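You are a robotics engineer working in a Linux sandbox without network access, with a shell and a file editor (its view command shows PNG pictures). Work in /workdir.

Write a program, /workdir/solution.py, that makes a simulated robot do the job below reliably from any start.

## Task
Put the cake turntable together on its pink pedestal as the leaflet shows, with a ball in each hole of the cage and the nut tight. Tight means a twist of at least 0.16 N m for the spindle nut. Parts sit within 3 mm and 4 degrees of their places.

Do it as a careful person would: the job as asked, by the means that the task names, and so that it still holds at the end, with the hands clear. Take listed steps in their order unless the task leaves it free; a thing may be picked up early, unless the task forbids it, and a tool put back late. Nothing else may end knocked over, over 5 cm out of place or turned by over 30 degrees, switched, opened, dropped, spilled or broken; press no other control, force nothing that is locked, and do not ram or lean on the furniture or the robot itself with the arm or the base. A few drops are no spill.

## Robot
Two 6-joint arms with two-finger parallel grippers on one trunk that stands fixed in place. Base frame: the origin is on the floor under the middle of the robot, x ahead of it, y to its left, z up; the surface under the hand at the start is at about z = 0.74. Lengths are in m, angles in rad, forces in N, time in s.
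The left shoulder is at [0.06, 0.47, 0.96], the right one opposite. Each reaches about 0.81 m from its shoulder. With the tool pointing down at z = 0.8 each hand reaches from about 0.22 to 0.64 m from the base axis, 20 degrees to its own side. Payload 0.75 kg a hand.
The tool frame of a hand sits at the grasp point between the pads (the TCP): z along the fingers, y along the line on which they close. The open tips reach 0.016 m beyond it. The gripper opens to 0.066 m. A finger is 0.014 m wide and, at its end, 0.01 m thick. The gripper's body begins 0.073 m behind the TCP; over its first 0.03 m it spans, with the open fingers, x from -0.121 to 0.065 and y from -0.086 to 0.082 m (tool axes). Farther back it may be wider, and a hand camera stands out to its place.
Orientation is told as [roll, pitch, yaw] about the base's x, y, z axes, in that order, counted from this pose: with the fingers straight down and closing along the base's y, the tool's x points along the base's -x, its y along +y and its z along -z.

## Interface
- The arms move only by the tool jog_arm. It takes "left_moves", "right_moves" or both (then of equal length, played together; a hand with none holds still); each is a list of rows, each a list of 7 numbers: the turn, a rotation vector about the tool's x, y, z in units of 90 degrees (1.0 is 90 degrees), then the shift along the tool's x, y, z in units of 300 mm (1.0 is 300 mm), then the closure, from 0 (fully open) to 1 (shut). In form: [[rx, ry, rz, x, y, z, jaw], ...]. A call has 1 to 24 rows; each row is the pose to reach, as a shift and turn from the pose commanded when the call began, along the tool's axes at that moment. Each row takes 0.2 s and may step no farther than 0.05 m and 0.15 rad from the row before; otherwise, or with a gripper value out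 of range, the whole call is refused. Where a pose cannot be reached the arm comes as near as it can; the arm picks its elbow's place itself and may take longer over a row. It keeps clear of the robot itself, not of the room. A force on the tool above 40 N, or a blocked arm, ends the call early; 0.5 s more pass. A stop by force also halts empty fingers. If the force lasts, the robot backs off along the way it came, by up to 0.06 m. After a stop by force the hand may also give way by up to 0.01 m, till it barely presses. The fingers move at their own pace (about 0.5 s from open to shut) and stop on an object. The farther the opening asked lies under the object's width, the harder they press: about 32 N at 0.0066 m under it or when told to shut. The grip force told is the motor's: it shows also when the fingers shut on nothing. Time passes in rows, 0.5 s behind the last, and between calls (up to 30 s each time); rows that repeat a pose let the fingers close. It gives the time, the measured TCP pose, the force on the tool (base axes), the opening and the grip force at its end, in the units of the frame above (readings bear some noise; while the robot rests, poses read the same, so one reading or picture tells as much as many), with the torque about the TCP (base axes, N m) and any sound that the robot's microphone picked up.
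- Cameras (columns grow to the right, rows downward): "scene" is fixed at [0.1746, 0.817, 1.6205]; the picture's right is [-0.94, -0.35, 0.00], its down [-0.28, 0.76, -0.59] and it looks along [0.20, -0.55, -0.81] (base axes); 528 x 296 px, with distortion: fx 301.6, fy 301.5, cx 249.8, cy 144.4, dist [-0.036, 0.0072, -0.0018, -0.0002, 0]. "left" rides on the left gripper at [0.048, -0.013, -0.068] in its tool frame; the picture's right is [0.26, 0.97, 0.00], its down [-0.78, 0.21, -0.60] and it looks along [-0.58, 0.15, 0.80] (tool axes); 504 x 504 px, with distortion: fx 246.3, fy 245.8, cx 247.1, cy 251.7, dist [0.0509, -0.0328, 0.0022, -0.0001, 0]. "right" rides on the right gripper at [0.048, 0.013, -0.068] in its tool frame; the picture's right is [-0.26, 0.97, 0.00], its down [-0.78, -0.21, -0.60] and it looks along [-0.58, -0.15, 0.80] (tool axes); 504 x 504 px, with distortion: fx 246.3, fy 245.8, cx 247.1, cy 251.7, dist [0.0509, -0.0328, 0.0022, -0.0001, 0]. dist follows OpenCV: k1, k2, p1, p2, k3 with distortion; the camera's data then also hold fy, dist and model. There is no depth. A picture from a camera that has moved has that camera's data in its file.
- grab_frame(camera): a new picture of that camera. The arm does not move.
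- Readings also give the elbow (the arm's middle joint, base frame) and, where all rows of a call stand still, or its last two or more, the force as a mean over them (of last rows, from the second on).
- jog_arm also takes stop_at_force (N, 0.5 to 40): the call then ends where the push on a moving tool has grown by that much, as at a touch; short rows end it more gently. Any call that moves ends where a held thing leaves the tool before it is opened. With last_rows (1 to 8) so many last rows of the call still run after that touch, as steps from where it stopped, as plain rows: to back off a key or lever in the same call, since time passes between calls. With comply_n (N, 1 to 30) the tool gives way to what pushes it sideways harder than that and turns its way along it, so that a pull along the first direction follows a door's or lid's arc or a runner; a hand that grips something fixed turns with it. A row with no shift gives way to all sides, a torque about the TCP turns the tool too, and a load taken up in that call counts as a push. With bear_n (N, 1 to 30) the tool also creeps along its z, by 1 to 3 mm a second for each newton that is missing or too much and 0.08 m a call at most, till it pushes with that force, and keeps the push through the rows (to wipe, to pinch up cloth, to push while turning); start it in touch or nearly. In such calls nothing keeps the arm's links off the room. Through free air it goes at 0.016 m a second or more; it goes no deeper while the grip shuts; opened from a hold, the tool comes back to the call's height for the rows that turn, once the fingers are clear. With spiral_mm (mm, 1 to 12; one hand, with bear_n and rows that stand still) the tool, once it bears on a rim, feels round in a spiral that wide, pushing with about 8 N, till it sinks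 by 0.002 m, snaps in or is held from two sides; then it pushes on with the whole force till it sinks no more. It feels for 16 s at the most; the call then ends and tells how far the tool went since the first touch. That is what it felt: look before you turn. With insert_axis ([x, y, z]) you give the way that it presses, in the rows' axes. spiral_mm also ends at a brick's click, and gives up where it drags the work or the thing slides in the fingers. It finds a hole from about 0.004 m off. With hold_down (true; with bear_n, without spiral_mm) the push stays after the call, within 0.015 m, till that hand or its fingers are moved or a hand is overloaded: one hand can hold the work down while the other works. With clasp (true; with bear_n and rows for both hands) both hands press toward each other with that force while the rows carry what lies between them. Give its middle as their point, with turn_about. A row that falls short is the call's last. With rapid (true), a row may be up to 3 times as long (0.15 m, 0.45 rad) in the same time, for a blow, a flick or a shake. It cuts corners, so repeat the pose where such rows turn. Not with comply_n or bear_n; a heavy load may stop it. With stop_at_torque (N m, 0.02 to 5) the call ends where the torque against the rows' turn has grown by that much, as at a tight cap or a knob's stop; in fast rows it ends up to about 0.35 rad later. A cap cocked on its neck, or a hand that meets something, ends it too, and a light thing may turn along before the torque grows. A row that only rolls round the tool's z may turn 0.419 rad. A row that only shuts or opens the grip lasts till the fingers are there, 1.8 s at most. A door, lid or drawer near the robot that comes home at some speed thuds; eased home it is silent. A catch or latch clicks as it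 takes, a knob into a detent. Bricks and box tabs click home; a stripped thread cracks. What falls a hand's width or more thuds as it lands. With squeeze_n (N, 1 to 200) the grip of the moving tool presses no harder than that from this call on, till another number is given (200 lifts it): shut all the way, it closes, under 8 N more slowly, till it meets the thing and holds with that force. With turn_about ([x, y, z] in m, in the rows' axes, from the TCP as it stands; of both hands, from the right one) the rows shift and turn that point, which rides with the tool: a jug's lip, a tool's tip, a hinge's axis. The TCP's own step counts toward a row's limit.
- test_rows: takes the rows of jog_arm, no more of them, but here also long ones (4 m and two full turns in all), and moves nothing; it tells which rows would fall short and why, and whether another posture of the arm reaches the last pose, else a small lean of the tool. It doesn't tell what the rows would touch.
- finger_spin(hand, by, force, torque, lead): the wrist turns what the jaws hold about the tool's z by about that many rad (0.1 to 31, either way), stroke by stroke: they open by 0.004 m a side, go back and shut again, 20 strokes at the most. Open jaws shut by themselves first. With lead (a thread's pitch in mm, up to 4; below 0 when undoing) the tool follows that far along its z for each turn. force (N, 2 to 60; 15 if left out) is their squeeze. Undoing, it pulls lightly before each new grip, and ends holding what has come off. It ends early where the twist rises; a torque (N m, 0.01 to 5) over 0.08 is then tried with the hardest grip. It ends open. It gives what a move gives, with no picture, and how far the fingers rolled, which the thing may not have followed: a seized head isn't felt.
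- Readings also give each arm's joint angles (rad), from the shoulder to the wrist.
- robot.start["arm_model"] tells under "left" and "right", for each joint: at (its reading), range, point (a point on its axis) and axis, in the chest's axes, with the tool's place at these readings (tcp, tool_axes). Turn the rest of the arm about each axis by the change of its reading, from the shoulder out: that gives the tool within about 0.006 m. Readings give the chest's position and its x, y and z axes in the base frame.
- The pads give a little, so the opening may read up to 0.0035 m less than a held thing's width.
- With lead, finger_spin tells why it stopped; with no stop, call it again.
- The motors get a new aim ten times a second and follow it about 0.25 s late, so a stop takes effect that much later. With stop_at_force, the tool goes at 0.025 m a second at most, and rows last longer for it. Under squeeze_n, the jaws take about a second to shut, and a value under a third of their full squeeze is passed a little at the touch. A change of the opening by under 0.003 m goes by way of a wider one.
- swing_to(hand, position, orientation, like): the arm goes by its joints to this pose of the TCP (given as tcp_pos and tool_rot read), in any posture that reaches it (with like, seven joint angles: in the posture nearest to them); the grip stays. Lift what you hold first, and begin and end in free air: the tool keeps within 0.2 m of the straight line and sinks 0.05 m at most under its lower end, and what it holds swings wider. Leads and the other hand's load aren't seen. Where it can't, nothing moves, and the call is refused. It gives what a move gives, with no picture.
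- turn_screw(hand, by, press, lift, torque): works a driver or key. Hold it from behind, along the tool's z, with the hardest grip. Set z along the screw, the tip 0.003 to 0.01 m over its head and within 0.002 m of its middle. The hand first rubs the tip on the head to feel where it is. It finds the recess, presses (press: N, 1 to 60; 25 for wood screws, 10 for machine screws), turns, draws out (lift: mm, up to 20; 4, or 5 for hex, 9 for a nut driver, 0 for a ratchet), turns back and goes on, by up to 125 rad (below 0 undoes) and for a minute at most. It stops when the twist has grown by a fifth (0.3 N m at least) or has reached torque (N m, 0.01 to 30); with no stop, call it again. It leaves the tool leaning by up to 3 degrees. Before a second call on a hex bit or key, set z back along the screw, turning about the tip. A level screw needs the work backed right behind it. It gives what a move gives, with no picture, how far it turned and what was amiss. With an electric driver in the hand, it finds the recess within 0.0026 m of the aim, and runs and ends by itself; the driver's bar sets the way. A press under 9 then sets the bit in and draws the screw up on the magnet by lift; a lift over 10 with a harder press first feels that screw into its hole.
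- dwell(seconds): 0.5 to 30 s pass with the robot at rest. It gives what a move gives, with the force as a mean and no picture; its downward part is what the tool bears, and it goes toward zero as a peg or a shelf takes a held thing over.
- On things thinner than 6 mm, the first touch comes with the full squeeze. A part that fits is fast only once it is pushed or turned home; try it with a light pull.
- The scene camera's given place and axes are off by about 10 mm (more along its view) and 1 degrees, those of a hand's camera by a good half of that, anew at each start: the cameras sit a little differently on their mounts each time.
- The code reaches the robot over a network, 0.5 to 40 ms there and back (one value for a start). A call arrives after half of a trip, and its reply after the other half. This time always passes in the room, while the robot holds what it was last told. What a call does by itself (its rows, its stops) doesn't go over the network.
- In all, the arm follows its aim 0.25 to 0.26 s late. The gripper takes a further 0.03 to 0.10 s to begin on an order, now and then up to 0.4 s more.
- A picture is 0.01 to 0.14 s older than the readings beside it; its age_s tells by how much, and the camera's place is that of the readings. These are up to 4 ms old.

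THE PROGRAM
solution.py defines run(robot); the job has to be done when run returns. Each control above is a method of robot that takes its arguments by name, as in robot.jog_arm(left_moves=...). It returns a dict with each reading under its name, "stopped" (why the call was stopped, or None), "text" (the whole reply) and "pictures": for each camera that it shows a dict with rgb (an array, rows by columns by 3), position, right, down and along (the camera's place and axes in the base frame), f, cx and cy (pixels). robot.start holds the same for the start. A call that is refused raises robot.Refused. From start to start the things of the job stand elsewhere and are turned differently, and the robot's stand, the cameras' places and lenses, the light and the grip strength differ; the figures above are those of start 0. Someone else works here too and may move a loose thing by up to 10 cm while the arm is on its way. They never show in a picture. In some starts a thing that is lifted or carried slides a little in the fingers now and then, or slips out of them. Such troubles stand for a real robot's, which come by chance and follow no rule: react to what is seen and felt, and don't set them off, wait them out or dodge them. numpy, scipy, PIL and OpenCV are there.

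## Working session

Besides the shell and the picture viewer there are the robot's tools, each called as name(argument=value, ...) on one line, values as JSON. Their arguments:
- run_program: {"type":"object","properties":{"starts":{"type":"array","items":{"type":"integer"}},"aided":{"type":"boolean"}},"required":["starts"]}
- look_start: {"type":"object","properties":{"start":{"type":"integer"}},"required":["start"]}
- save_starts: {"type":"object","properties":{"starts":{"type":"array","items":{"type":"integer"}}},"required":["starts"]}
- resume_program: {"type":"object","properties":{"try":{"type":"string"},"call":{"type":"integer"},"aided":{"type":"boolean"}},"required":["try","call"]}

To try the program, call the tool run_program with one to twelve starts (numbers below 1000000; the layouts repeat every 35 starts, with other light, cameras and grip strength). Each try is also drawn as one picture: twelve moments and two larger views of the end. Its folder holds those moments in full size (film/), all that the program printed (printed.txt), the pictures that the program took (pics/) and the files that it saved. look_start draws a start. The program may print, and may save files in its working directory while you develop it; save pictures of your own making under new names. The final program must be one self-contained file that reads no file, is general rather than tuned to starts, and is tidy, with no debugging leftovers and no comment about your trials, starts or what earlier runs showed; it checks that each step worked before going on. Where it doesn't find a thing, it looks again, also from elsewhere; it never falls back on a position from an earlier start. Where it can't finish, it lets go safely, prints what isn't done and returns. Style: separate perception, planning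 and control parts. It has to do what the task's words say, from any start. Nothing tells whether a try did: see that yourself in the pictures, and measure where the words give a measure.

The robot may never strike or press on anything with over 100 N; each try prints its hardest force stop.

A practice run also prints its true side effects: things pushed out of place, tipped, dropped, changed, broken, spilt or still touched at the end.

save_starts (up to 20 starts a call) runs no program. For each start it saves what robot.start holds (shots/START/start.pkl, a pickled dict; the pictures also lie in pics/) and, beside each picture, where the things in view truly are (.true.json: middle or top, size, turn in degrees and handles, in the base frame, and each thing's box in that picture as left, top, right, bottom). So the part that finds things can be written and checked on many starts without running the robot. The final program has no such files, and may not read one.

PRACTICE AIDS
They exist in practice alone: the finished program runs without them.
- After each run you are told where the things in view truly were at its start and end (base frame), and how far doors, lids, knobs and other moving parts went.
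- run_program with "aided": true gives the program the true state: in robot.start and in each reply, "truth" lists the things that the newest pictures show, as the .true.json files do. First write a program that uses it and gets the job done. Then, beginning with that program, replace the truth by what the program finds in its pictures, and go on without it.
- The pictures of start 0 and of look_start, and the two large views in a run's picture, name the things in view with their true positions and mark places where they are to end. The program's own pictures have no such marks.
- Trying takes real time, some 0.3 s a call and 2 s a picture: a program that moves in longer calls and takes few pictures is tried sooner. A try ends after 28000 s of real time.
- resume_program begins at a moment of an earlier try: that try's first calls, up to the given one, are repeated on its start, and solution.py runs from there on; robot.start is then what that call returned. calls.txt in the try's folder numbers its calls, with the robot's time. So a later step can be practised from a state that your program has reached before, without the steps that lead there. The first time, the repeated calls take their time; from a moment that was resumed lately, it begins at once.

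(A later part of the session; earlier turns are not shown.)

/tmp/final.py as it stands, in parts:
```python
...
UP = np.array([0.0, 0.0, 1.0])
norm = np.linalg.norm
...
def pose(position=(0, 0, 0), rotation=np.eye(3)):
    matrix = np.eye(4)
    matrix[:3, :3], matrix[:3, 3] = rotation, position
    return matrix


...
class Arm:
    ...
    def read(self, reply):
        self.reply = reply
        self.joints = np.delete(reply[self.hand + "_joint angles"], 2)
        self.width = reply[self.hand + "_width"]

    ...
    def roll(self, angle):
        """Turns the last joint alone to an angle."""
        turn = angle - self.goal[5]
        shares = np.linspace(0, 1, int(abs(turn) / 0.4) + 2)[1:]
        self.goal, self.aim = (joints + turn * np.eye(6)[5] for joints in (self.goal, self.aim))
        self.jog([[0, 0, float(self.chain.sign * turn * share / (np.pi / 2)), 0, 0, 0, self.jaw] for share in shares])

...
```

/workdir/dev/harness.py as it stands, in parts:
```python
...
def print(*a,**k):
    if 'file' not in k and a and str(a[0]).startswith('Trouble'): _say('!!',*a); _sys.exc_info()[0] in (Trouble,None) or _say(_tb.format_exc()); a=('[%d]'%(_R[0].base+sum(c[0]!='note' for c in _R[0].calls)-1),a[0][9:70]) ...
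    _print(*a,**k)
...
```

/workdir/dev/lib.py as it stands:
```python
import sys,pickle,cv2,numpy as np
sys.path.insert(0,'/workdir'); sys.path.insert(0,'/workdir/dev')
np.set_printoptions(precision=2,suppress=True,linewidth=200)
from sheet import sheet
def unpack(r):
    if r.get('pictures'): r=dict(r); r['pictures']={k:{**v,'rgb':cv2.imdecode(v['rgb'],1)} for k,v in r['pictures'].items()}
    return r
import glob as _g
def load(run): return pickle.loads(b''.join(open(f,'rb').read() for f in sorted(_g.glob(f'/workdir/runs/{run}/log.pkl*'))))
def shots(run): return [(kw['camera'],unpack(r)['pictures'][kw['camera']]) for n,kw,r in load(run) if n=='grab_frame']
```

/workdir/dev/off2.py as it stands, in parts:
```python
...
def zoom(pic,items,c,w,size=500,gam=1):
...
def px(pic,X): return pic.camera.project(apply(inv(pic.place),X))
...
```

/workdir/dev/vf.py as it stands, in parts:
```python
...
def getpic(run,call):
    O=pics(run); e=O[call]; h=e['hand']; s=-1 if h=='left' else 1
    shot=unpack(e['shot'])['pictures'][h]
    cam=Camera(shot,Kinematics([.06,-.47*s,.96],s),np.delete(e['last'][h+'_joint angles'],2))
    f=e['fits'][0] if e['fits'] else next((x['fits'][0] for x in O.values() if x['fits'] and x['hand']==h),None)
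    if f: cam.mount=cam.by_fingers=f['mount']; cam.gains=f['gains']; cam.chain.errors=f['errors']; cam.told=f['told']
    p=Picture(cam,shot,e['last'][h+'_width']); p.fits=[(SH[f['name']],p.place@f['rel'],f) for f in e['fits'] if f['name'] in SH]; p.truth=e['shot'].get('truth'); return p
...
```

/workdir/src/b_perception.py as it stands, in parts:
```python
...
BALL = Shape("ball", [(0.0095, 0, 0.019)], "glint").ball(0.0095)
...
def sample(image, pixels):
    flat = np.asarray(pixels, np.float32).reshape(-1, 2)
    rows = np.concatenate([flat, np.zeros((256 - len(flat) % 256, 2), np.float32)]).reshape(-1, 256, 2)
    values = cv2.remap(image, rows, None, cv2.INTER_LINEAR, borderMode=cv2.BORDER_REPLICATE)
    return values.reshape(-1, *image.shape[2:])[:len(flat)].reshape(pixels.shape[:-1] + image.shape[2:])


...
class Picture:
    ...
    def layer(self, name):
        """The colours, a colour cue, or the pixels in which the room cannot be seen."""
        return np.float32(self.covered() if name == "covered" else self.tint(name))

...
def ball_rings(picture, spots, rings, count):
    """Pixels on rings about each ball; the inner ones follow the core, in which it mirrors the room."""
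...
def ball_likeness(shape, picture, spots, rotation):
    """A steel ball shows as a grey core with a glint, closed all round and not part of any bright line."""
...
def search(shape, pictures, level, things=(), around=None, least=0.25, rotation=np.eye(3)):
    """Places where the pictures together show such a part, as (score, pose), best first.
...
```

View /workdir/view/a.png

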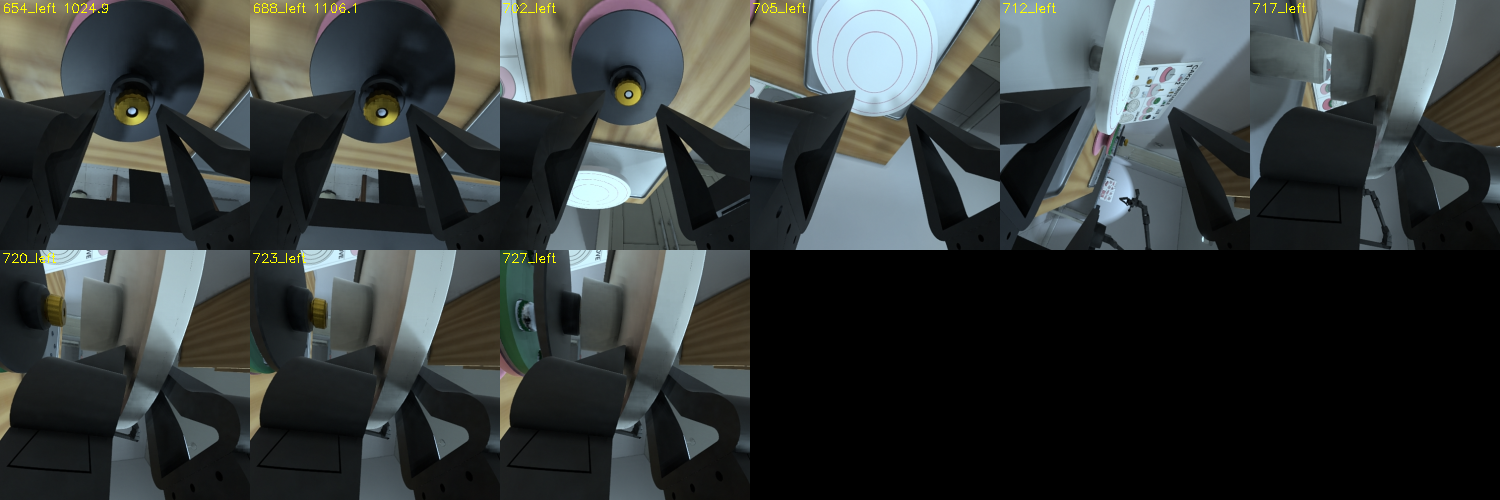

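run_program(starts=[270,271,272,273,274,275,276,277,278,279,280,281])

```text
start 270: the program ran to its end; ended at 1146 s after 692 calls; force stops 0; side effects: none; picture: runs/046_start270/film.png
truly, at the start (base frame, m): turntable pedestal middle [0.489, 0.229, 0.794], turned 69.0 degrees; brass bush middle [0.304, 0.216, 0.761], turned -88.0 degrees; ball cage middle [0.38, -0.007, 0.753], turned -90.0 degrees; steel ball middle [0.355, -0.18, 0.753], turned -120.0 degrees; steel ball middle [0.526, -0.1, 0.753], turned -48.0 degrees; steel ball middle [0.505, -0.271, 0.749], turned 114.0 degrees; steel ball middle [0.582, -0.108, 0.753], turned -41.0 degrees; steel ball middle [0.565, -0.188, 0.753], turned 127.0 degrees; steel ball middle [0.525, -0.177, 0.753], turned 161.0 degrees; bearing disc middle [0.54, -0.008, 0.754], turned -90.0 degrees; turntable platter middle [0.501, 0.524, 0.789], turned -92.0 degrees; spindle nut middle [0.296, 0.294, 0.746], turned 25.0 degrees; bearing tray middle [0.459, -0.063, 0.746], turned -90.0 degrees
truly, at the end (base frame, m): turntable pedestal middle [0.491, 0.229, 0.794], turned 69.0 degrees; ball cage middle [0.491, 0.229, 0.804], turned -70.0 degrees; turntable platter middle [0.491, 0.229, 0.839], turned -124.0 degrees; platter tray middle [0.452, 0.527, 0.772], turned -92.0 degrees
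ok 14

start 271: the program ran to its end; ended at 1054 s after 650 calls; force stops 0; side effects: none; picture: runs/046_start271/film.png
truly, at the start (base frame, m): turntable pedestal middle [0.38, 0.278, 0.794], turned -114.0 degrees; brass bush middle [0.349, 0.42, 0.761], turned 121.0 degrees; ball cage middle [0.394, 0.056, 0.753], turned 86.0 degrees; steel ball middle [0.324, -0.21, 0.749], turned -94.0 degrees; steel ball middle [0.471, -0.208, 0.749], turned 23.0 degrees; steel ball middle [0.453, -0.075, 0.753], turned 23.0 degrees; steel ball middle [0.592, 0.257, 0.749], turned -95.0 degrees; steel ball middle [0.613, -0.046, 0.753], turned -140.0 degrees; steel ball middle [0.406, -0.193, 0.749], turned 97.0 degrees; bearing disc middle [0.54, 0.06, 0.754], turned -90.0 degrees; turntable platter middle [0.369, 0.605, 0.763], turned 171.0 degrees; spindle nut middle [0.541, 0.594, 0.75], turned -44.0 degrees; bearing tray middle [0.46, 0.005, 0.746], turned -90.0 degrees; platter tray middle [0.449, 0.63, 0.772], turned -87.0 degrees; turntable leaflet middle [0.746, 0.319, 0.873], turned -90.0 degrees
truly, at the end (base frame, m): turntable pedestal middle [0.38, 0.277, 0.794], turned -114.0 degrees; turntable platter middle [0.381, 0.277, 0.839], turned 153.0 degrees; platter tray middle [0.449, 0.63, 0.772], turned -87.0 degrees
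[177] the ball is not where it was. ok 14

start 272: the program ran to its end; ended at 1060 s after 652 calls; force stops 0; side effects: none; picture: runs/046_start272/film.png
truly, at the start (base frame, m): turntable pedestal middle [0.486, 0.357, 0.794], turned -84.0 degrees; brass bush middle [0.607, 0.343, 0.761], turned -75.0 degrees; ball cage middle [0.38, 0.11, 0.753], turned -90.0 degrees; steel ball middle [0.535, -0.049, 0.753], turned -107.0 degrees; steel ball middle [0.488, -0.058, 0.753], turned 22.0 degrees; steel ball middle [0.421, -0.145, 0.749], turned 138.0 degrees; steel ball middle [0.364, 0.283, 0.749], turned 87.0 degrees; steel ball middle [0.546, 0.001, 0.756], turned 8.0 degrees; steel ball middle [0.58, -0.047, 0.753], turned -110.0 degrees; bearing disc middle [0.556, 0.109, 0.754], turned 167.0 degrees; turntable platter middle [0.406, 0.772, 0.763], turned 170.0 degrees; spindle nut middle [0.314, 0.494, 0.746], turned -87.0 degrees; bearing tray middle [0.46, 0.055, 0.746], turned -90.0 degrees
truly, at the end (base frame, m): turntable pedestal middle [0.487, 0.356, 0.794], turned -84.0 degrees; ball cage middle [0.487, 0.356, 0.804], turned -58.0 degrees; turntable platter middle [0.487, 0.355, 0.839], turned 118.0 degrees; platter tray middle [0.454, 0.682, 0.772], turned -89.0 degrees
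ok 14

start 273: the program ran to its end; ended at 962 s after 601 calls; force stops 0; side effects: none; picture: runs/046_start273/film.png
truly, at the start (base frame, m): turntable pedestal middle [0.324, 0.067, 0.794], turned -14.0 degrees; brass bush middle [0.502, 0.186, 0.761], turned 18.0 degrees; ball cage middle [0.37, -0.199, 0.753], turned -93.0 degrees; steel ball middle [0.464, 0.034, 0.749], turned -166.0 degrees; steel ball middle [0.263, -0.082, 0.749], turned 15.0 degrees; steel ball middle [0.525, -0.02, 0.749], turned -77.0 degrees; steel ball middle [0.484, -0.306, 0.753], turned 61.0 degrees; steel ball middle [0.544, -0.354, 0.753], turned 35.0 degrees; steel ball middle [0.579, -0.017, 0.749], turned 175.0 degrees; bearing disc middle [0.53, -0.206, 0.754], turned -93.0 degrees; turntable platter middle [0.491, 0.368, 0.789], turned -88.0 degrees; spindle nut middle [0.342, 0.428, 0.75], turned 106.0 degrees; bearing tray middle [0.448, -0.258, 0.746], turned -93.0 degrees
truly, at the end (base frame, m): turntable pedestal middle [0.325, 0.066, 0.794], turned -14.0 degrees; ball cage middle [0.325, 0.065, 0.804], turned -112.0 degrees; steel ball middle [0.308, 0.021, 0.804], turned 100.0 degrees; bearing disc middle [0.325, 0.065, 0.824], turned -60.0 degrees; turntable platter middle [0.325, 0.064, 0.839], turned -129.0 degrees; platter tray middle [0.439, 0.374, 0.772], turned -88.0 degrees; bearing tray middle [0.448, -0.258, 0.746], turned -93.0 degrees
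ok 14

start 274: the program ran to its end; ended at 1164 s after 695 calls; force stops 0; side effects: none; picture: runs/046_start274/film.png
truly, at the start (base frame, m): turntable pedestal middle [0.401, 0.139, 0.794], turned 5.0 degrees; brass bush middle [0.352, 0.506, 0.765], turned 140.0 degrees; ball cage middle [0.38, -0.09, 0.753], turned -90.0 degrees; steel ball middle [0.542, -0.305, 0.749], turned -98.0 degrees; steel ball middle [0.277, -0.09, 0.749], turned 104.0 degrees; steel ball middle [0.46, -0.273, 0.753], turned 125.0 degrees; steel ball middle [0.324, -0.345, 0.749], turned -112.0 degrees; steel ball middle [0.272, -0.147, 0.749], turned -73.0 degrees; steel ball middle [0.448, 0.013, 0.749], turned -157.0 degrees; bearing disc middle [0.555, -0.104, 0.754], turned 5.0 degrees; turntable platter middle [0.489, 0.458, 0.789], turned -90.0 degrees; spindle nut middle [0.527, 0.185, 0.746], turned -154.0 degrees; bearing tray middle [0.46, -0.145, 0.746], turned -90.0 degrees
truly, at the end (base frame, m): turntable pedestal middle [0.402, 0.138, 0.794], turned 5.0 degrees; ball cage middle [0.402, 0.138, 0.804], turned -91.0 degrees; turntable platter middle [0.403, 0.139, 0.839], turned -128.0 degrees; platter tray middle [0.439, 0.461, 0.772], turned -90.0 degrees; bearing tray middle [0.46, -0.145, 0.746], turned -90.0 degrees
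[351] the disc is not where it was. ok 14

start 275: the program ran to its end; ended at 1024 s after 635 calls; force stops 1, the hardest at 40 N; side effects: none; picture: runs/046_start275/film.png
truly, at the start (base frame, m): turntable pedestal middle [0.39, 0.14, 0.794], turned -163.0 degrees; brass bush middle [0.35, 0.555, 0.765], turned -56.0 degrees; ball cage middle [0.38, -0.09, 0.753], turned -90.0 degrees; steel ball middle [0.331, -0.329, 0.749], turned 86.0 degrees; steel ball middle [0.269, -0.225, 0.749], turned -26.0 degrees; steel ball middle [0.685, -0.194, 0.749], turned -86.0 degrees; steel ball middle [0.404, 0.049, 0.749], turned -168.0 degrees; steel ball middle [0.57, 0.125, 0.749], turned 114.0 degrees; steel ball middle [0.548, -0.237, 0.753], turned -84.0 degrees; bearing disc middle [0.54, -0.09, 0.754], turned -90.0 degrees; turntable platter middle [0.505, 0.465, 0.789], turned -90.0 degrees; spindle nut middle [0.528, 0.246, 0.746], turned -94.0 degrees; bearing tray middle [0.46, -0.145, 0.746], turned -90.0 degrees; turntable leaflet middle [0.742, 0.16, 0.873], turned -90.0 degrees
truly, at the end (base frame, m): turntable pedestal middle [0.391, 0.139, 0.794], turned -163.0 degrees; ball cage middle [0.392, 0.139, 0.804], turned -117.0 degrees; turntable platter middle [0.392, 0.138, 0.839], turned -137.0 degrees; platter tray middle [0.455, 0.468, 0.772], turned -90.0 degrees; bearing tray middle [0.461, -0.145, 0.746], turned -90.0 degrees
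[173] the left arm stopped short (stopped in row 1 (left hand): the ok 14

start 276: the program ran to its end; ended at 1124 s after 691 calls; force stops 0; side effects: none; picture: runs/046_start276/film.png
truly, at the start (base frame, m): turntable pedestal middle [0.444, 0.29, 0.794], turned 1.0 degrees; brass bush middle [0.365, 0.451, 0.765], turned -74.0 degrees; ball cage middle [0.38, 0.01, 0.753], turned -90.0 degrees; steel ball middle [0.575, -0.195, 0.749], turned 32.0 degrees; steel ball middle [0.264, -0.054, 0.749], turned -101.0 degrees; steel ball middle [0.496, -0.256, 0.749], turned -2.0 degrees; steel ball middle [0.387, -0.227, 0.749], turned -135.0 degrees; steel ball middle [0.554, -0.068, 0.753], turned -132.0 degrees; steel ball middle [0.417, -0.105, 0.753], turned 137.0 degrees; bearing disc middle [0.54, 0.01, 0.754], turned -90.0 degrees; turntable platter middle [0.505, 0.565, 0.789], turned -90.0 degrees; spindle nut middle [0.283, 0.323, 0.746], turned -86.0 degrees; bearing tray middle [0.46, -0.045, 0.746], turned -90.0 degrees
truly, at the end (base frame, m): turntable pedestal middle [0.446, 0.289, 0.794], turned 1.0 degrees; ball cage middle [0.446, 0.289, 0.804], turned -67.0 degrees; turntable platter middle [0.447, 0.289, 0.839], turned -130.0 degrees; platter tray middle [0.456, 0.566, 0.772], turned -90.0 degrees
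[209] the fingers met something beside the ball. ok 14

start 277: the program ran to its end; ended at 1053 s after 644 calls; force stops 0; side effects: none; picture: runs/046_start277/film.png
truly, at the start (base frame, m): turntable pedestal middle [0.487, 0.266, 0.794], turned -8.0 degrees; brass bush middle [0.313, 0.352, 0.761], turned -105.0 degrees; ball cage middle [0.38, 0.06, 0.753], turned -90.0 degrees; steel ball middle [0.286, 0.186, 0.749], turned 26.0 degrees; steel ball middle [0.516, -0.114, 0.753], turned 142.0 degrees; steel ball middle [0.272, -0.149, 0.749], turned -31.0 degrees; steel ball middle [0.433, -0.192, 0.749], turned 115.0 degrees; steel ball middle [0.587, -0.113, 0.753], turned -23.0 degrees; steel ball middle [0.362, -0.115, 0.753], turned 141.0 degrees; bearing disc middle [0.55, 0.068, 0.754], turned 164.0 degrees; turntable platter middle [0.379, 0.684, 0.763], turned -29.0 degrees; spindle nut middle [0.316, 0.244, 0.746], turned -69.0 degrees; bearing tray middle [0.46, 0.005, 0.746], turned -90.0 degrees; turntable leaflet middle [0.742, 0.31, 0.873], turned -90.0 degrees
truly, at the end (base frame, m): turntable pedestal middle [0.489, 0.266, 0.794], turned -8.0 degrees; turntable platter middle [0.488, 0.265, 0.839], turned -50.0 degrees; platter tray middle [0.46, 0.615, 0.772], turned -90.0 degrees
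ok 14

start 278: the program ran to its end; ended at 1043 s after 643 calls; force stops 0; side effects: none; picture: runs/046_start278/film.png
truly, at the start (base frame, m): turntable pedestal middle [0.474, 0.146, 0.794], turned 175.0 degrees; brass bush middle [0.328, 0.499, 0.765], turned 29.0 degrees; ball cage middle [0.38, -0.09, 0.753], turned -90.0 degrees; steel ball middle [0.585, -0.257, 0.753], turned -109.0 degrees; steel ball middle [0.441, -0.21, 0.753], turned -106.0 degrees; steel ball middle [0.395, 0.018, 0.749], turned -164.0 degrees; steel ball middle [0.494, -0.353, 0.749], turned 40.0 degrees; steel ball middle [0.278, -0.046, 0.749], turned -65.0 degrees; steel ball middle [0.475, 0.005, 0.749], turned 169.0 degrees; bearing disc middle [0.54, -0.09, 0.754], turned -90.0 degrees; turntable platter middle [0.49, 0.493, 0.789], turned -92.0 degrees; spindle nut middle [0.55, 0.296, 0.746], turned -32.0 degrees; bearing tray middle [0.46, -0.145, 0.746], turned -90.0 degrees
truly, at the end (base frame, m): turntable pedestal middle [0.475, 0.145, 0.794], turned 175.0 degrees; ball cage middle [0.475, 0.145, 0.804], turned -81.0 degrees; bearing disc middle [0.476, 0.145, 0.824], turned -50.0 degrees; turntable platter middle [0.476, 0.144, 0.839], turned -116.0 degrees; platter tray middle [0.441, 0.497, 0.772], turned -92.0 degrees; bearing tray middle [0.46, -0.145, 0.746], turned -90.0 degrees
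ok 14

start 279: the program ran to its end; ended at 997 s after 649 calls; force stops 0; side effects: none; picture: runs/046_start279/film.png
truly, at the start (base frame, m): turntable pedestal middle [0.485, 0.306, 0.794], turned 6.0 degrees; brass bush middle [0.429, 0.488, 0.765], turned -125.0 degrees; ball cage middle [0.38, 0.06, 0.753], turned -90.0 degrees; steel ball middle [0.315, -0.062, 0.753], turned -35.0 degrees; steel ball middle [0.614, 0.217, 0.749], turned 38.0 degrees; steel ball middle [0.367, 0.163, 0.749], turned 91.0 degrees; steel ball middle [0.398, -0.178, 0.749], turned 174.0 degrees; steel ball middle [0.42, -0.09, 0.754], turned -52.0 degrees; steel ball middle [0.277, -0.102, 0.749], turned -176.0 degrees; bearing disc middle [0.54, 0.06, 0.754], turned -90.0 degrees; turntable platter middle [0.394, 0.687, 0.763], turned -108.0 degrees; spindle nut middle [0.296, 0.239, 0.746], turned -178.0 degrees; bearing tray middle [0.46, 0.005, 0.746], turned -90.0 degrees; turntable leaflet middle [0.748, 0.291, 0.873], turned -90.0 degrees
truly, at the end (base frame, m): turntable pedestal middle [0.486, 0.305, 0.794], turned 6.0 degrees; turntable platter middle [0.487, 0.306, 0.839], turned -145.0 degrees; platter tray middle [0.452, 0.599, 0.772], turned -92.0 degrees
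[184] the ball is not where it was. ok 14

start 280: the program ran to its end; ended at 994 s after 650 calls; force stops 0; side effects: none; picture: runs/046_start280/film.png
truly, at the start (base frame, m): turntable pedestal middle [0.339, 0.259, 0.794], turned 121.0 degrees; brass bush middle [0.279, 0.496, 0.761], turned -35.0 degrees; ball cage middle [0.38, 0.01, 0.753], turned -90.0 degrees; steel ball middle [0.403, -0.073, 0.753], turned -52.0 degrees; steel ball middle [0.54, 0.161, 0.749], turned -116.0 degrees; steel ball middle [0.445, 0.112, 0.749], turned 119.0 degrees; steel ball middle [0.425, -0.061, 0.753], turned -113.0 degrees; steel ball middle [0.57, -0.13, 0.753], turned -156.0 degrees; steel ball middle [0.386, -0.168, 0.753], turned -80.0 degrees; bearing disc middle [0.54, 0.01, 0.754], turned -90.0 degrees; turntable platter middle [0.505, 0.565, 0.789], turned -90.0 degrees; spindle nut middle [0.338, 0.494, 0.75], turned -76.0 degrees; bearing tray middle [0.46, -0.045, 0.746], turned -90.0 degrees; turntable leaflet middle [0.742, 0.26, 0.873], turned -90.0 degrees; platter tray middle [0.46, 0.565, 0.772], turned -90.0 degrees
truly, at the end (base frame, m): turntable pedestal middle [0.34, 0.258, 0.794], turned 121.0 degrees; ball cage middle [0.34, 0.258, 0.804], turned -71.0 degrees; turntable platter middle [0.341, 0.259, 0.839], turned -152.0 degrees; platter tray middle [0.456, 0.566, 0.772], turned -90.0 degrees
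ok 14

start 281: the program ran to its end; ended at 992 s after 636 calls; force stops 1, the hardest at 40 N; side effects: none; picture: runs/046_start281/film.png
truly, at the start (base frame, m): turntable pedestal middle [0.395, 0.276, 0.794], turned 76.0 degrees; brass bush middle [0.537, 0.22, 0.761], turned 43.0 degrees; ball cage middle [0.4, 0.007, 0.753], turned 93.0 degrees; steel ball middle [0.475, 0.136, 0.749], turned 46.0 degrees; steel ball middle [0.274, 0.131, 0.749], turned 54.0 degrees; steel ball middle [0.367, -0.084, 0.753], turned 73.0 degrees; steel ball middle [0.312, -0.247, 0.749], turned -1.0 degrees; steel ball middle [0.574, 0.144, 0.749], turned -110.0 degrees; bearing disc middle [0.563, -0.014, 0.754], turned 6.0 degrees; turntable platter middle [0.49, 0.56, 0.789], turned -90.0 degrees; spindle nut middle [0.305, 0.444, 0.75], turned 151.0 degrees; bearing tray middle [0.46, -0.045, 0.746], turned -90.0 degrees; turntable leaflet middle [0.742, 0.26, 0.873], turned -90.0 degrees; platter tray middle [0.445, 0.56, 0.772], turned -90.0 degrees
truly, at the end (base frame, m): turntable pedestal middle [0.396, 0.275, 0.794], turned 76.0 degrees; ball cage middle [0.397, 0.275, 0.804], turned 121.0 degrees; turntable platter middle [0.397, 0.275, 0.839], turned -140.0 degrees; platter tray middle [0.446, 0.564, 0.772], turned -90.0 degrees
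[275] the disc is not where it was. [314] the left arm stopped short (stopped in row 4 (left hand): the ok 14
```

```bash
cd /workdir; for s in 275 281 271 276 279; do echo "=== $s"; grep -v "fit holes\|^ r [0-9N]" runs/046_start$s/dev.txt | grep -B9 -A3 '!!' | cut -c1-190; done
```

```text
=== 275
163   l move [358.0, -32.7, 769.5] lean 0.08 miss [1.3, -2.1, 2.6] w 34.2 
164   l move [358.0, -32.7, 763.5] lean 0.08 miss [0.1, 0.8, -1.2] w 33.9 
165   l jaw 0 w 17.2 27.2 
166   l move [358.0, -32.7, 803.5] lean 0.08 miss [1.7, -0.6, -0.1] w 17.2 
168   l move [360.9, 179.2, 857.6] lean 0.00 miss [0.5, 0.8, -2.1] w 17.2 
169   fit ball [361.6, 180.5, 838.2] moved [0.3, 0.5, 0.3] tilt [49.8, -57.9] 0.882 15
169   held ball [-0.0, 0.6, 16.9] [-76.1, -2.9, -997.1] at [361.6, 180.5, 838.2] [49.8, -57.9]
171   l move [360.5, 178.4, 822.1] lean 0.00 miss [0.3, 0.3, -0.8] w 17.2 
172   l move [360.5, 178.4, 817.1] lean 0.00 miss [0.1, -0.7, 1.2] w 17.2 
173 !! Trouble: the left arm stopped short (stopped in row 1 (left hand): the force on the tool passed its limit at 40 N (the readings are from after the stop); the commanded pose is now the
174   l move [359.8, 176.9, 858.3] lean 0.00 miss [1.0, -0.5, 3.6] w 34.1 
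176   r move [552.5, -234.1, 816.5] lean 0.00 miss [-0.0, -0.5, 1.1] w 34.0 
178   r move [552.2, -234.2, 786.5] lean 0.00 miss [-0.2, -0.9, 0.2] w 34.0 
=== 281
266   r jaw 0.058 w 57.8 0.1 
267   r move [379.9, 5.3, 810.6] lean 0.54 miss [-0.2, -0.1, -3.0] w 57.8 
269   r move [320.0, -500.0, 970.0] lean 0.00 miss [-1.1, -2.1, 1.6] w 57.8 
270   l move [400.5, 277.5, 896.7] lean 0.00 miss [-0.2, -2.2, -0.3] w 34.3 
271   fit turntable [397.1, 279.3, 740.4] moved [-0.7, 0.4, 0.2] tilt [3.8, -7.9] 0.939 124
272   l move [381.7, 7.5, 825.2] lean 0.00 miss [-1.5, -1.6, 0.4] w 58.1 
273   fit disc [382.8, 10.1, 744.7] moved [2.8, 0.1, 0.7] tilt [2.0, 0.5] 0.951 98
274   l move [384.5, 7.7, 795.9] lean 0.00 miss [-1.1, -1.4, 2.5] w 58.1 
275   fit disc [383.6, 7.3, 744.9] moved [0.8, -2.8, 0.2] tilt [0.8, 2.5] 0.092 9
275 !! Trouble: the disc is not where it was.
276   l move [384.5, 7.7, 835.9] lean 0.00 miss [0.5, 0.3, -2.2] w 58.1 
277   l move [399.7, 35.5, 947.3] lean 0.18 miss [0.6, -1.3, -1.1] w 58.1 
279   l move [382.8, 10.1, 950.0] lean 0.00 miss [1.1, 0.8, 2.6] w 58.1 
--
306   fit disc [396.7, 280.5, 814.4] moved [0.0, -0.2, 0.2] tilt [3.8, 4.3] 1.0 75
306 cpu 4.439
306 STEP 12 starting the nut
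308   l move [304.6, 448.5, 817.2] lean 0.00 miss [-0.6, 0.2, -1.2] w 43.9 
309   fit nut [305.0, 447.7, 744.4] moved [-0.1, -0.4, 0.4] tilt [-0.3, -0.2] 0.75 36
310   l move [305.0, 447.7, 787.6] lean 0.00 miss [-1.3, -0.3, -2.4] w 43.9 
311   fit nut [304.7, 448.0, 744.5] moved [-0.2, -0.3, 0.1] tilt [-0.6, -1.3] 0.708 34
312   l move [304.7, 448.0, 771.0] lean 0.00 miss [-1.6, -1.1, -0.8] w 43.9 
313   l move [304.7, 448.0, 765.7] lean 0.00 miss [-1.9, -0.9, 2.4] w 44.3 
314 !! Trouble: the left arm stopped short (stopped in row 4 (left hand): the force on the tool passed its limit at 40 N (the readings are from after the stop); the commanded pose is now the
315   l move [303.3, 447.1, 808.2] lean 0.00 miss [0.8, -0.6, 3.5] w 43.8 
317   l move [304.7, 448.0, 817.7] lean 0.00 miss [-0.9, 0.9, -1.0] w 43.8 
318   fit nut [304.5, 447.3, 744.5] moved [-0.4, 0.1, 0.0] tilt [-0.6, 1.3] 0.833 40
=== 271
168   r move [612.4, -45.6, 785.5] lean 0.64 miss [-1.7, 2.3, 1.0] w 34.3 
170   r move [605.9, -51.3, 770.1] lean 0.64 miss [0.0, -1.1, -3.3] w 34.3 
171   r move [605.9, -51.3, 765.5] lean 0.64 miss [2.5, -0.7, 3.8] w 34.3 
172   r move [605.9, -51.3, 762.5] lean 0.64 miss [2.4, -0.7, 2.9] w 34.3 
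173   r move [605.9, -51.3, 778.5] lean 0.64 miss [-2.0, -2.9, -9.1] w 34.3 
174   r move [605.9, -51.3, 768.5] lean 0.64 miss [-0.6, -1.0, -0.9] w 34.3 
175   r move [605.9, -51.3, 762.5] lean 0.64 miss [0.1, -0.5, -0.0] w 34.3 
176   r jaw 0 w 0.1 25.4 
177   r jaw 0.034 w 33.8 0.1 
177 !! Trouble: the ball is not where it was.
178   l move [418.0, 315.2, 904.6] lean 0.00 miss [0.2, 0.9, 0.8] w 33.8 
179   r move [605.9, -51.3, 802.5] lean 0.64 miss [-1.6, -2.1, -5.9] w 33.8 
181   r move [540.8, -65.5, 933.3] lean 0.45 miss [-0.9, -2.3, -2.9] w 33.8 
=== 276
198   l move [418.5, 337.1, 817.9] lean 0.00 miss [-0.0, 0.7, -0.1] w 16.8 
199   l jaw 0.034 w 34.3 0.4 
200   l move [418.5, 337.1, 862.9] lean 0.00 miss [-0.6, 0.4, 0.9] w 34.3 
201 STEP 7 ball 4
203   r move [573.6, -196.2, 812.5] lean 0.16 miss [-0.4, -0.3, 1.4] w 34.0 
205   r move [573.7, -194.6, 782.5] lean 0.16 miss [-0.2, -0.5, 0.0] w 34.0 
207   r move [572.8, -192.2, 767.1] lean 0.16 miss [-1.2, -0.2, 0.8] w 34.5 
208   r move [572.8, -192.2, 762.5] lean 0.16 miss [0.7, 0.7, 5.2] w 34.6 
209   r move [572.8, -192.2, 759.5] lean 0.16 miss [2.1, 0.7, 8.6] w 35.2 
209 !! Trouble: the fingers met something beside the ball.
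210   l move [418.5, 337.1, 902.9] lean 0.00 miss [-1.6, 0.8, 1.6] w 34.3 
211   r move [572.8, -192.2, 799.5] lean 0.16 miss [-1.6, -0.4, -3.0] w 33.7 
213   r move [572.8, -191.9, 812.5] lean 0.00 miss [-0.7, -1.0, 2.3] w 33.7 
=== 279
175   l move [461.7, 349.1, 858.9] lean 0.00 miss [-0.8, 0.9, -0.4] w 16.9 
176   fit ball [460.9, 350.2, 841.0] moved [0.0, 0.4, 0.6] tilt [1.6, -1.2] 0.647 11
176   held ball [0.0, 0.4, 17.9] [-0.2, -0.0, -1000.0] at [460.9, 350.2, 841.0] [1.6, -1.2]
178   l move [461.6, 348.3, 823.7] lean 0.00 miss [-1.1, 0.9, -1.3] w 16.9 
179   l move [461.6, 348.3, 818.7] lean 0.00 miss [-1.3, 0.0, -0.1] w 16.9 
180   l jaw 0.034 w 33.6 0.1 
181   l move [461.6, 348.3, 863.7] lean 0.00 miss [-1.2, 0.6, -0.7] w 33.6 
182 STEP 7 ball 4
183   l move [316.1, -61.9, 816.4] lean 0.24 miss [-0.3, -0.6, 2.3] w 33.6 
184 !! Trouble: the ball is not where it was.
185   l move [316.1, -61.9, 856.4] lean 0.24 miss [-0.2, 0.2, -0.3] w 33.6 
187   l move [320.0, 500.0, 970.0] lean 0.00 miss [-3.7, 1.8, -1.7] w 33.6 
188   r move [284.4, -56.2, 947.3] lean 0.18 miss [0.7, -1.2, 1.2] w 33.9 
```

```bash
cd /workdir; export OMP_NUM_THREADS=1 OPENBLAS_NUM_THREADS=1; cat dev/vf.py | head -40; SZ=330 NC=4 python3 dev/vf.py 046_start271:167:260:-0.8:270:250 046_start271:169:260:-0.8:270:250 044_start246:166:260:-0.8:270:250 044_start246:168:260:-0.8:270:250 046_start279:184:260:-0.8:270:250 046_start276:206:260:-0.8:270:250 046_start281:273:400:0.8 046_start281:275:400:0.8
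```

```text
# vf.py RUN:CALL[:W[:gamma]] ... -> view/a.png : pictures with the fits that followed
from off2 import *
SH={v.name:v for v in list(globals().values()) if isinstance(v,Shape)}
_C={}
def pics(run):
    if run in _C: return _C[run]
    L=load(run); st=unpack(L[0][2]); out={}; n=-1; last=st; cur=None
    base=0
    try: base=int(open(f'/workdir/runs/{run}/dev.txt').readline().split()[0])
    except Exception: pass
    for name,kw,r in L:
        if name=='note':
            if cur is not None and kw=='fit': cur['fits'].append(r)
            continue
        n+=1
        if name=='grab_frame': cur=out[n+base]=dict(hand=kw['camera'],shot=r,last=last,fits=[])
        elif 'time' in r: last=r
    _C[run]=out; return out
def getpic(run,call):
    O=pics(run); e=O[call]; h=e['hand']; s=-1 if h=='left' else 1
    shot=unpack(e['shot'])['pictures'][h]
    cam=Camera(shot,Kinematics([.06,-.47*s,.96],s),np.delete(e['last'][h+'_joint angles'],2))
    f=e['fits'][0] if e['fits'] else next((x['fits'][0] for x in O.values() if x['fits'] and x['hand']==h),None)
    if f: cam.mount=cam.by_fingers=f['mount']; cam.gains=f['gains']; cam.chain.errors=f['errors']; cam.told=f['told']
    p=Picture(cam,shot,e['last'][h+'_width']); p.fits=[(SH[f['name']],p.place@f['rel'],f) for f in e['fits'] if f['name'] in SH]; p.truth=e['shot'].get('truth'); return p
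if __name__=='__main__':
    ims=[]; size=int(__import__('os').environ.get('SZ',450))
    for a in sys.argv[1:]:
        a=a.split(':'); p=getpic(a[0],int(a[1])); w=float(a[2]) if len(a)>2 else 504; g=float(a[3]) if len(a)>3 else .8
        c=(252,252) if w>=500 or not p.fits else px(p,p.fits[0][1][:3,3]+p.fits[0][0].height/2*UP)
        if len(a)>5: c=(float(a[4]),float(a[5]))
        items=[] if g<0 else [(s,pl,(0,255,0)) for s,pl,_ in p.fits]
        im=zoom(p,items,c,w,size,abs(g)); cv2.putText(im,a[0][-8:]+':'+a[1],(4,14),0,.45,(0,255,255)); ims.append(im)
    n=min(len(ims),int(__import__('os').environ.get('NC',3)))
    while len(ims)%n: ims.append(0*ims[0])
    cv2.imwrite('/workdir/view/a.png',np.vstack([np.hstack(ims[i:i+n]) for i in range(0,len(ims),n)]))Traceback (most recent call last):
  File "/workdir/dev/vf.py", line 2, in <module>
    from off2 import *
  File "/workdir/dev/off2.py", line 1, in <module>
    from lib import *
  File "/workdir/dev/lib.py", line 4, in <module>
    from sheet import sheet
  File "/workdir/dev/sheet.py", line 2, in <module>
    run=sys.argv[1]; lo,hi=int(sys.argv[2]),int(sys.argv[3]); SZ=int(os.environ.get('SZ',250)); NC=int(os.environ.get('NC',6))
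                           ~~~^^^^^^^^^^^^^
ValueError: invalid literal for int() with base 10: '046_start271:169:260:-0.8:270:250'
```

View /workdir/view/a.png

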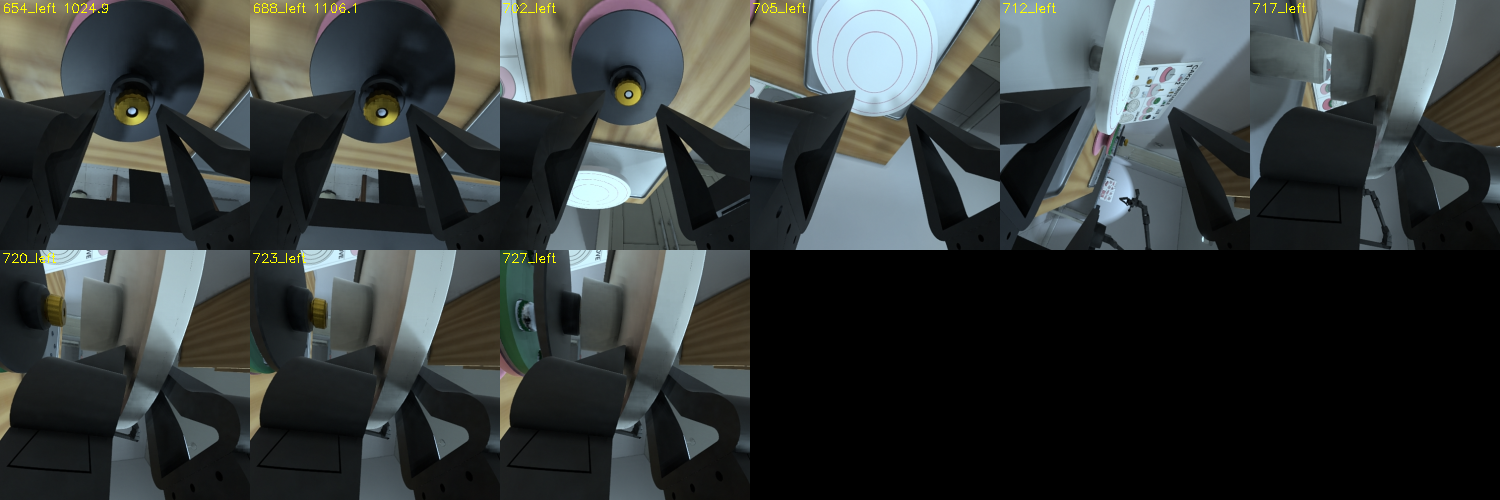

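```bash
cd /workdir; export OMP_NUM_THREADS=1 OPENBLAS_NUM_THREADS=1; mv dev/sheet.py dev/film.py; grep -ho "sheet([^)]*)" dev/*.py | sort | uniq -c | sort -rn | head -5; cat > dev/sheet.py <<'EOF'
import cv2,numpy as np
def sheet(ims,path='/workdir/view/a.png',n=4,*a,**k):
    ims=list(ims); ims+=[0*ims[0]]*(-len(ims)%n)
    cv2.imwrite(path,np.vstack([np.hstack(ims[i:i+n]) for i in range(0,len(ims),n)]))
EOF
SZ=330 NC=4 python3 dev/vf.py 046_start271:167:260:-0.8:270:250 046_start271:169:260:-0.8:270:250 044_start246:166:260:-0.8:270:250 044_start246:168:260:-0.8:270:250 046_start279:184:260:-0.8:270:250 046_start276:206:260:-0.8:270:250 046_start281:273:400:0.8 046_start281:275:400:0.8
```

```text
      1 sheet(ims,'view/a.png',int(sys.argv[3])
      1 sheet(ims,'view/a.png',4)
      1 sheet(ims,'view/a.png',3)
      1 sheet(ims,'/workdir/view/a.png',4,.8)
      1 sheet(ims,'/workdir/view/a.png',3)
```

View /workdir/view/a.png

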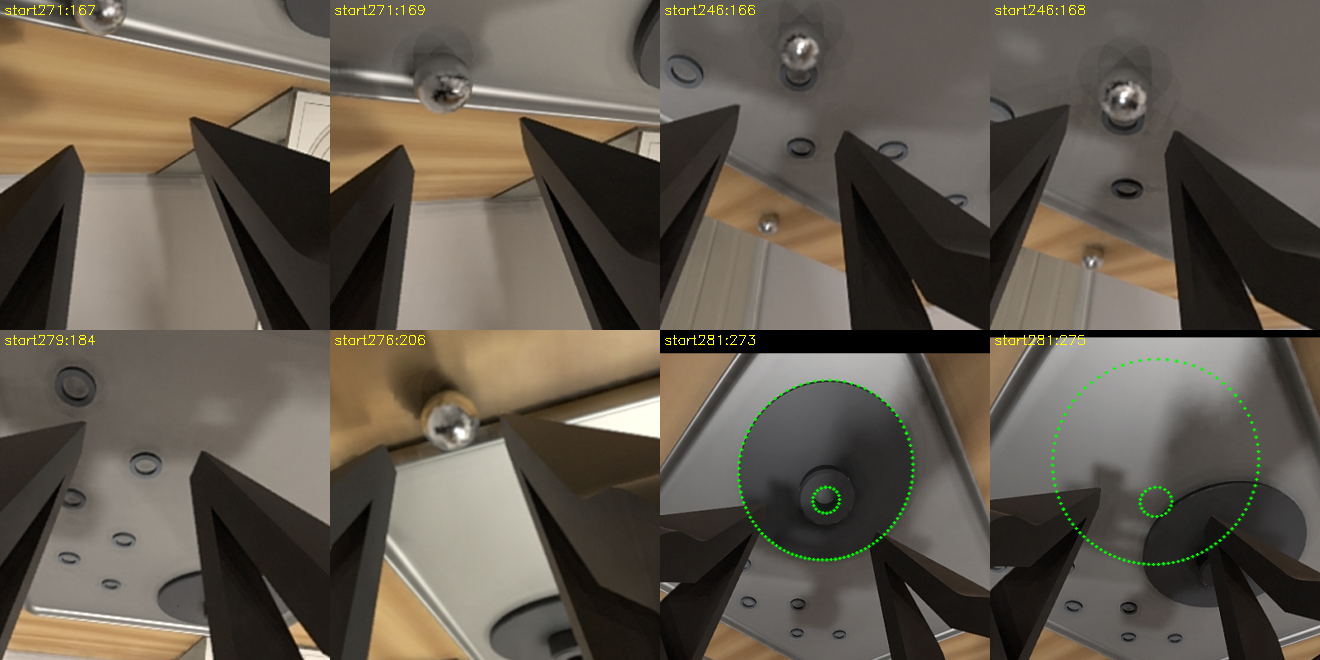

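```bash
cd /workdir; export OMP_NUM_THREADS=1 OPENBLAS_NUM_THREADS=1; cat dev/rings.py | head -60; cat > dev/bmap.py <<'EOF'
from vf import *
import lib
def terms(picture,spots):
    pixels = ball_rings(picture, spots, (0.15, 0.35, 0.55, 0.75, 0.95, 1.2, 1.5), 16)
    colours = sample(picture.layer("colour"), pixels) + 8
    light=np.log(colours.mean(-1)); core=np.sort(light[:, :3].reshape(len(spots), -1))
    rim = np.log(sample(picture.layer("colour"), ball_rings(picture, spots, (0.9, 1.05, 1.2), 32)) + 8)
    steps = norm(np.diff(rim, axis=1), axis=-1)
    return np.clip(10 * steps[:, 0] - 15 * steps[:, 1], -0.3, 1).mean(1), core[:, -1] - core[:, 33] - 0.15, 2.5*(np.median(abs(light[:, :3] - np.roll(light[:, :3], 2, 2)), (1, 2))-.07)
rows=[]
for run,call,spot in eval(sys.argv[1]):
    p=getpic(run,call); spot=np.array(spot)/1e3
    g=np.stack(np.meshgrid(*[np.arange(-12,12.1,.5)/1e3]*2,0),-1).reshape(-1,3)+spot
    sc,_=ball_likeness(BALL,p,g,np.eye(3)); T=terms(p,g)
    f=search(BALL,[p],spot[2],around=(spot,.012),least=.2); print(run,call,[(round(s,2),((x[:3,3]-spot)*1e3).round(1)[:2].tolist()) for s,x in f])
    ims=[zoom(p,[(BALL,pose(spot),(0,255,0))]+[(BALL,x,(255,0,0)) for s,x in f[:1]],px(p,spot+.0095*UP),100,280,.8)]
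    for m,k in ((sc,1),(T[0],1),(T[1],1/.15),(T[2],1/.15)):
        ims.append(cv2.resize(cv2.applyColorMap(np.uint8(np.clip(m*k,0,1).reshape(49,49)*255),cv2.COLORMAP_VIRIDIS),(280,280),interpolation=cv2.INTER_NEAREST))
    rows.append(np.hstack(ims))
cv2.imwrite('/workdir/view/a.png',np.vstack(rows))
EOF
grep -n "ball \[" runs/046_start271/dev.txt runs/044_start246/dev.txt | head -14; python3 dev/bmap.py "[('046_start271',169,(612.4,-45.6,744)),('044_start246',168,(370.6,-80.1,744))]"
```

```text
# collects close-ups of balls on trays -> /tmp/ballpics.pkl
import re,pickle,vf
from vf import *
mv=re.compile(r'(\d+)\s+([lr]) move \[([^\]]*)\] lean ([\d.]+) miss \[([^\]]*)\] w ([\d.]+)')
out=[]
for f in sorted(glob.glob('/workdir/runs/0[34]*/dev.txt')):
    run=f.split('/')[-2]
    if run[:3] not in('035','037','043'): continue
    L=open(f).read().split('\n'); step=0; O=pics(run)
    for i,l in enumerate(L):
        m=re.search(r'STEP (\d+)',l)
        if m: step=int(m.group(1))
        m=re.search(r'(\d+)\s+([lr]) jaw 0 w ([\d.]+)',l)
        if m and 4<=step<=10:
            a=mv.search(L[i-1])
            if not a: continue
            c=int(m.group(1)); t=np.array(eval(a.group(3)))/1e3; w=float(m.group(3))
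            cs=[k for k in O if k<c][-2:]
            for k in cs:
                try: p=getpic(run,k)
                except Exception as e: print(run,k,e); continue
                level=TABLE+.004*(t[2]>.7605)
                spot=apply(pose(t,p.tool[:3,:3]),GRIPS[BALL].between); spot[2]=level
                cam=copy.copy(p.camera); cam.chain=copy.copy(cam.chain)
                out.append(dict(run=run,call=k,raw=p.raw,joints=p.joints,width=p.width,cam={**cam.__dict__,'chain':None},errors=cam.chain.errors,sign=cam.chain.sign,spot=spot,w=w))
    vf._C.clear(); print(run,len(out),flush=True)
pickle.dump(out,open('/tmp/ballpics.pkl','wb'))
runs/046_start271/dev.txt:13:45 ball [334.5, -206.9, 740.0]
runs/046_start271/dev.txt:14:45 ball [414.9, -188.7, 740.0]
runs/046_start271/dev.txt:15:45 ball [478.4, -201.5, 740.0]
runs/046_start271/dev.txt:16:45 ball [460.1, -69.8, 744.0]
runs/046_start271/dev.txt:17:45 ball [619.5, -39.7, 744.0]
runs/046_start271/dev.txt:18:45 ball [594.7, 262.7, 740.0]
runs/046_start271/dev.txt:111:118   fit ball [428.5, 269.9, 839.3] moved [-0.4, 0.1, -0.5] tilt [-6.6, -1.7] 0.647 11
runs/046_start271/dev.txt:112:118   held ball [0.5, -0.1, 19.2] [1.0, -3.5, -1000.0] at [428.5, 269.9, 839.3] [-6.6, -1.7]
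runs/046_start271/dev.txt:142:136   fit ball [350.5, 0.0, 776.8] moved [-1.4, 0.6, -0.7] tilt [-1.5, 4.6] 1.0 17
runs/046_start271/dev.txt:143:136   held ball [1.0, 1.5, 21.2] [-2.2, 2.2, -1000.0] at [350.5, 0.0, 776.8] [-1.5, 4.6]
runs/046_start271/dev.txt:160:158   fit ball [415.3, 316.1, 839.8] moved [-0.3, -0.4, 0.7] tilt [4.6, 1.3] 0.562 9
runs/046_start271/dev.txt:161:158   held ball [1.0, -0.5, 19.2] [2.4, 3.7, -1000.0] at [415.3, 316.1, 839.8] [4.6, 1.3]
runs/046_start271/dev.txt:211:203   fit ball [386.7, 44.7, 781.6] moved [1.0, -0.2, 0.2] tilt [359.1, -479.2] 0.278 5
runs/046_start271/dev.txt:228:222   fit ball [370.7, 328.9, 839.3] moved [-0.5, 0.4, 0.2] tilt [1.1, -0.4] 0.588 10
046_start271 169 [(np.float64(0.52), [-1.0, -1.7])]
044_start246 168 [(np.float64(0.87), [5.6, -7.8]), (np.float64(0.37), [-1.0, 9.0])]
```

View /workdir/view/a.png

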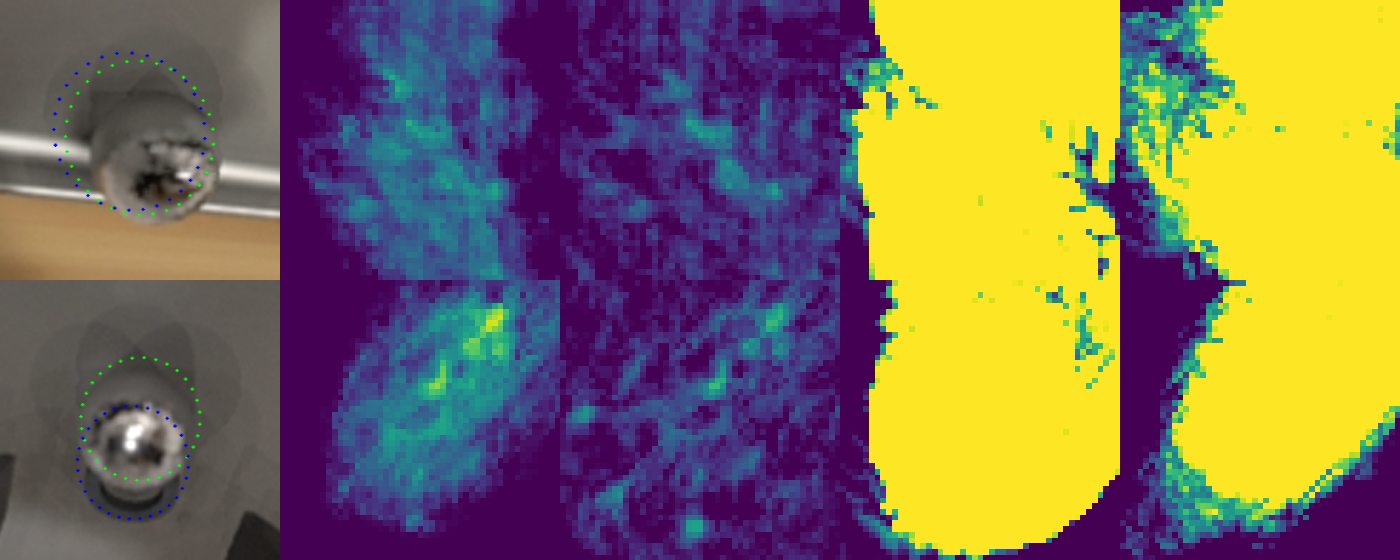

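```bash
cd /workdir; cat > dev/bjump.py <<'EOF'
import re,glob,numpy as np
mv=re.compile(r'(\d+)\s+([lr]) move \[([^\]]*)\] lean ([\d.]+) miss \[([^\]]*)\] w ([\d.]+)')
R=[]
for f in sorted(glob.glob('/workdir/runs/04[3-9]*/dev.txt')):
    L=open(f).read().split('\n'); step=0; M=[]
    for i,l in enumerate(L):
        m=re.search(r'STEP (\d+)',l)
        if m: step=int(m.group(1))
        m=mv.search(l)
        if m: M.append((int(m.group(1)),np.array(eval(m.group(3))),float(m.group(4))))
        m=re.search(r'(\d+)\s+([lr]) jaw 0 w ([\d.]+)',l)
        if m and 4<=step<=10:
            z=M[-1][1][2]; hi=[x for x in M[-12:] if abs(x[1][2]-z-23)<1.1]
            if not hi: continue
            held=next((re.search(r'held ball \[([^\]]*)\]',x) for x in L[i:i+12] if 'held ball [' in x),None)
            R.append((np.linalg.norm((M[-1][1]-hi[-1][1])[:2]),float(m.group(3)),f.split('/')[-2],m.group(1),held.group(1) if held else '',z))
d=np.array([r[0] for r in R]); print(len(R),np.percentile(d,[50,80,90,95,99]).round(1))
for r in sorted(R)[-22:]: print('%.1f w%.1f'%r[:2],*r[2:])
print('fails',[(round(r[0],1),r[2],r[3]) for r in R if not 14<r[1]<20])
H=np.array([eval(r[4]) for r in R if r[4] and r[2]>'044']); print(np.percentile(H,[0,2,10,50,90,98,100],axis=0).round(1))
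EOF
python3 dev/bjump.py
```

```text
247 [0.7 1.2 1.6 2.5 6.4]
1.7 w17.2 046_start280 177 -0.3, -0.4, 18.0 763.5
1.8 w16.6 044_start255 172 2.2, -0.1, 18.5 759.5
1.8 w16.8 046_start274 146 -0.2, 0.2, 19.1 759.5
1.9 w16.9 044_start247 242 -3.8, -0.2, 18.0 759.5
2.1 w17.0 046_start274 261 0.8, 0.0, 21.2 759.5
2.2 w17.2 046_start280 282  763.4
2.2 w17.2 044_start251 151  759.2
2.3 w17.1 046_start274 166 -1.2, -0.6, 19.2 759.5
2.4 w16.9 044_start256 285 -0.8, 0.1, 17.9 763.5
2.5 w16.8 044_start249 123 1.1, -1.2, 17.4 759.5
2.8 w17.2 046_start277 103 1.4, -0.2, 19.9 759.5
3.3 w17.4 046_start272 128  762.6
3.9 w0.1 043_start244 309  764.3
3.9 w17.1 046_start278 181  763.5
4.1 w17.4 044_start254 148 5.1, 0.9, 20.2 758.8
4.7 w17.1 044_start256 180  762.6
4.8 w16.8 046_start271 199  762.5
5.7 w16.0 046_start276 109  763.0
6.3 w0.1 044_start246 171  763.2
6.6 w16.5 046_start281 159  763.2
8.6 w0.1 046_start271 176  762.5
118.2 w2.9 043_start244 411  762.6
fails [(np.float64(3.9), '043_start244', '309'), (np.float64(118.2), '043_start244', '411'), (np.float64(6.3), '044_start246', '171'), (np.float64(8.6), '046_start271', '176')]
[[-3.8 -1.7 15.9]
 [-2.4 -1.4 16.3]
 [-1.1 -0.7 17.3]
 [ 0.6  0.  19.1]
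 [ 3.7  0.5 20.2]
 [ 6.6  0.9 21.2]
 [ 9.2  1.5 21.5]]
```

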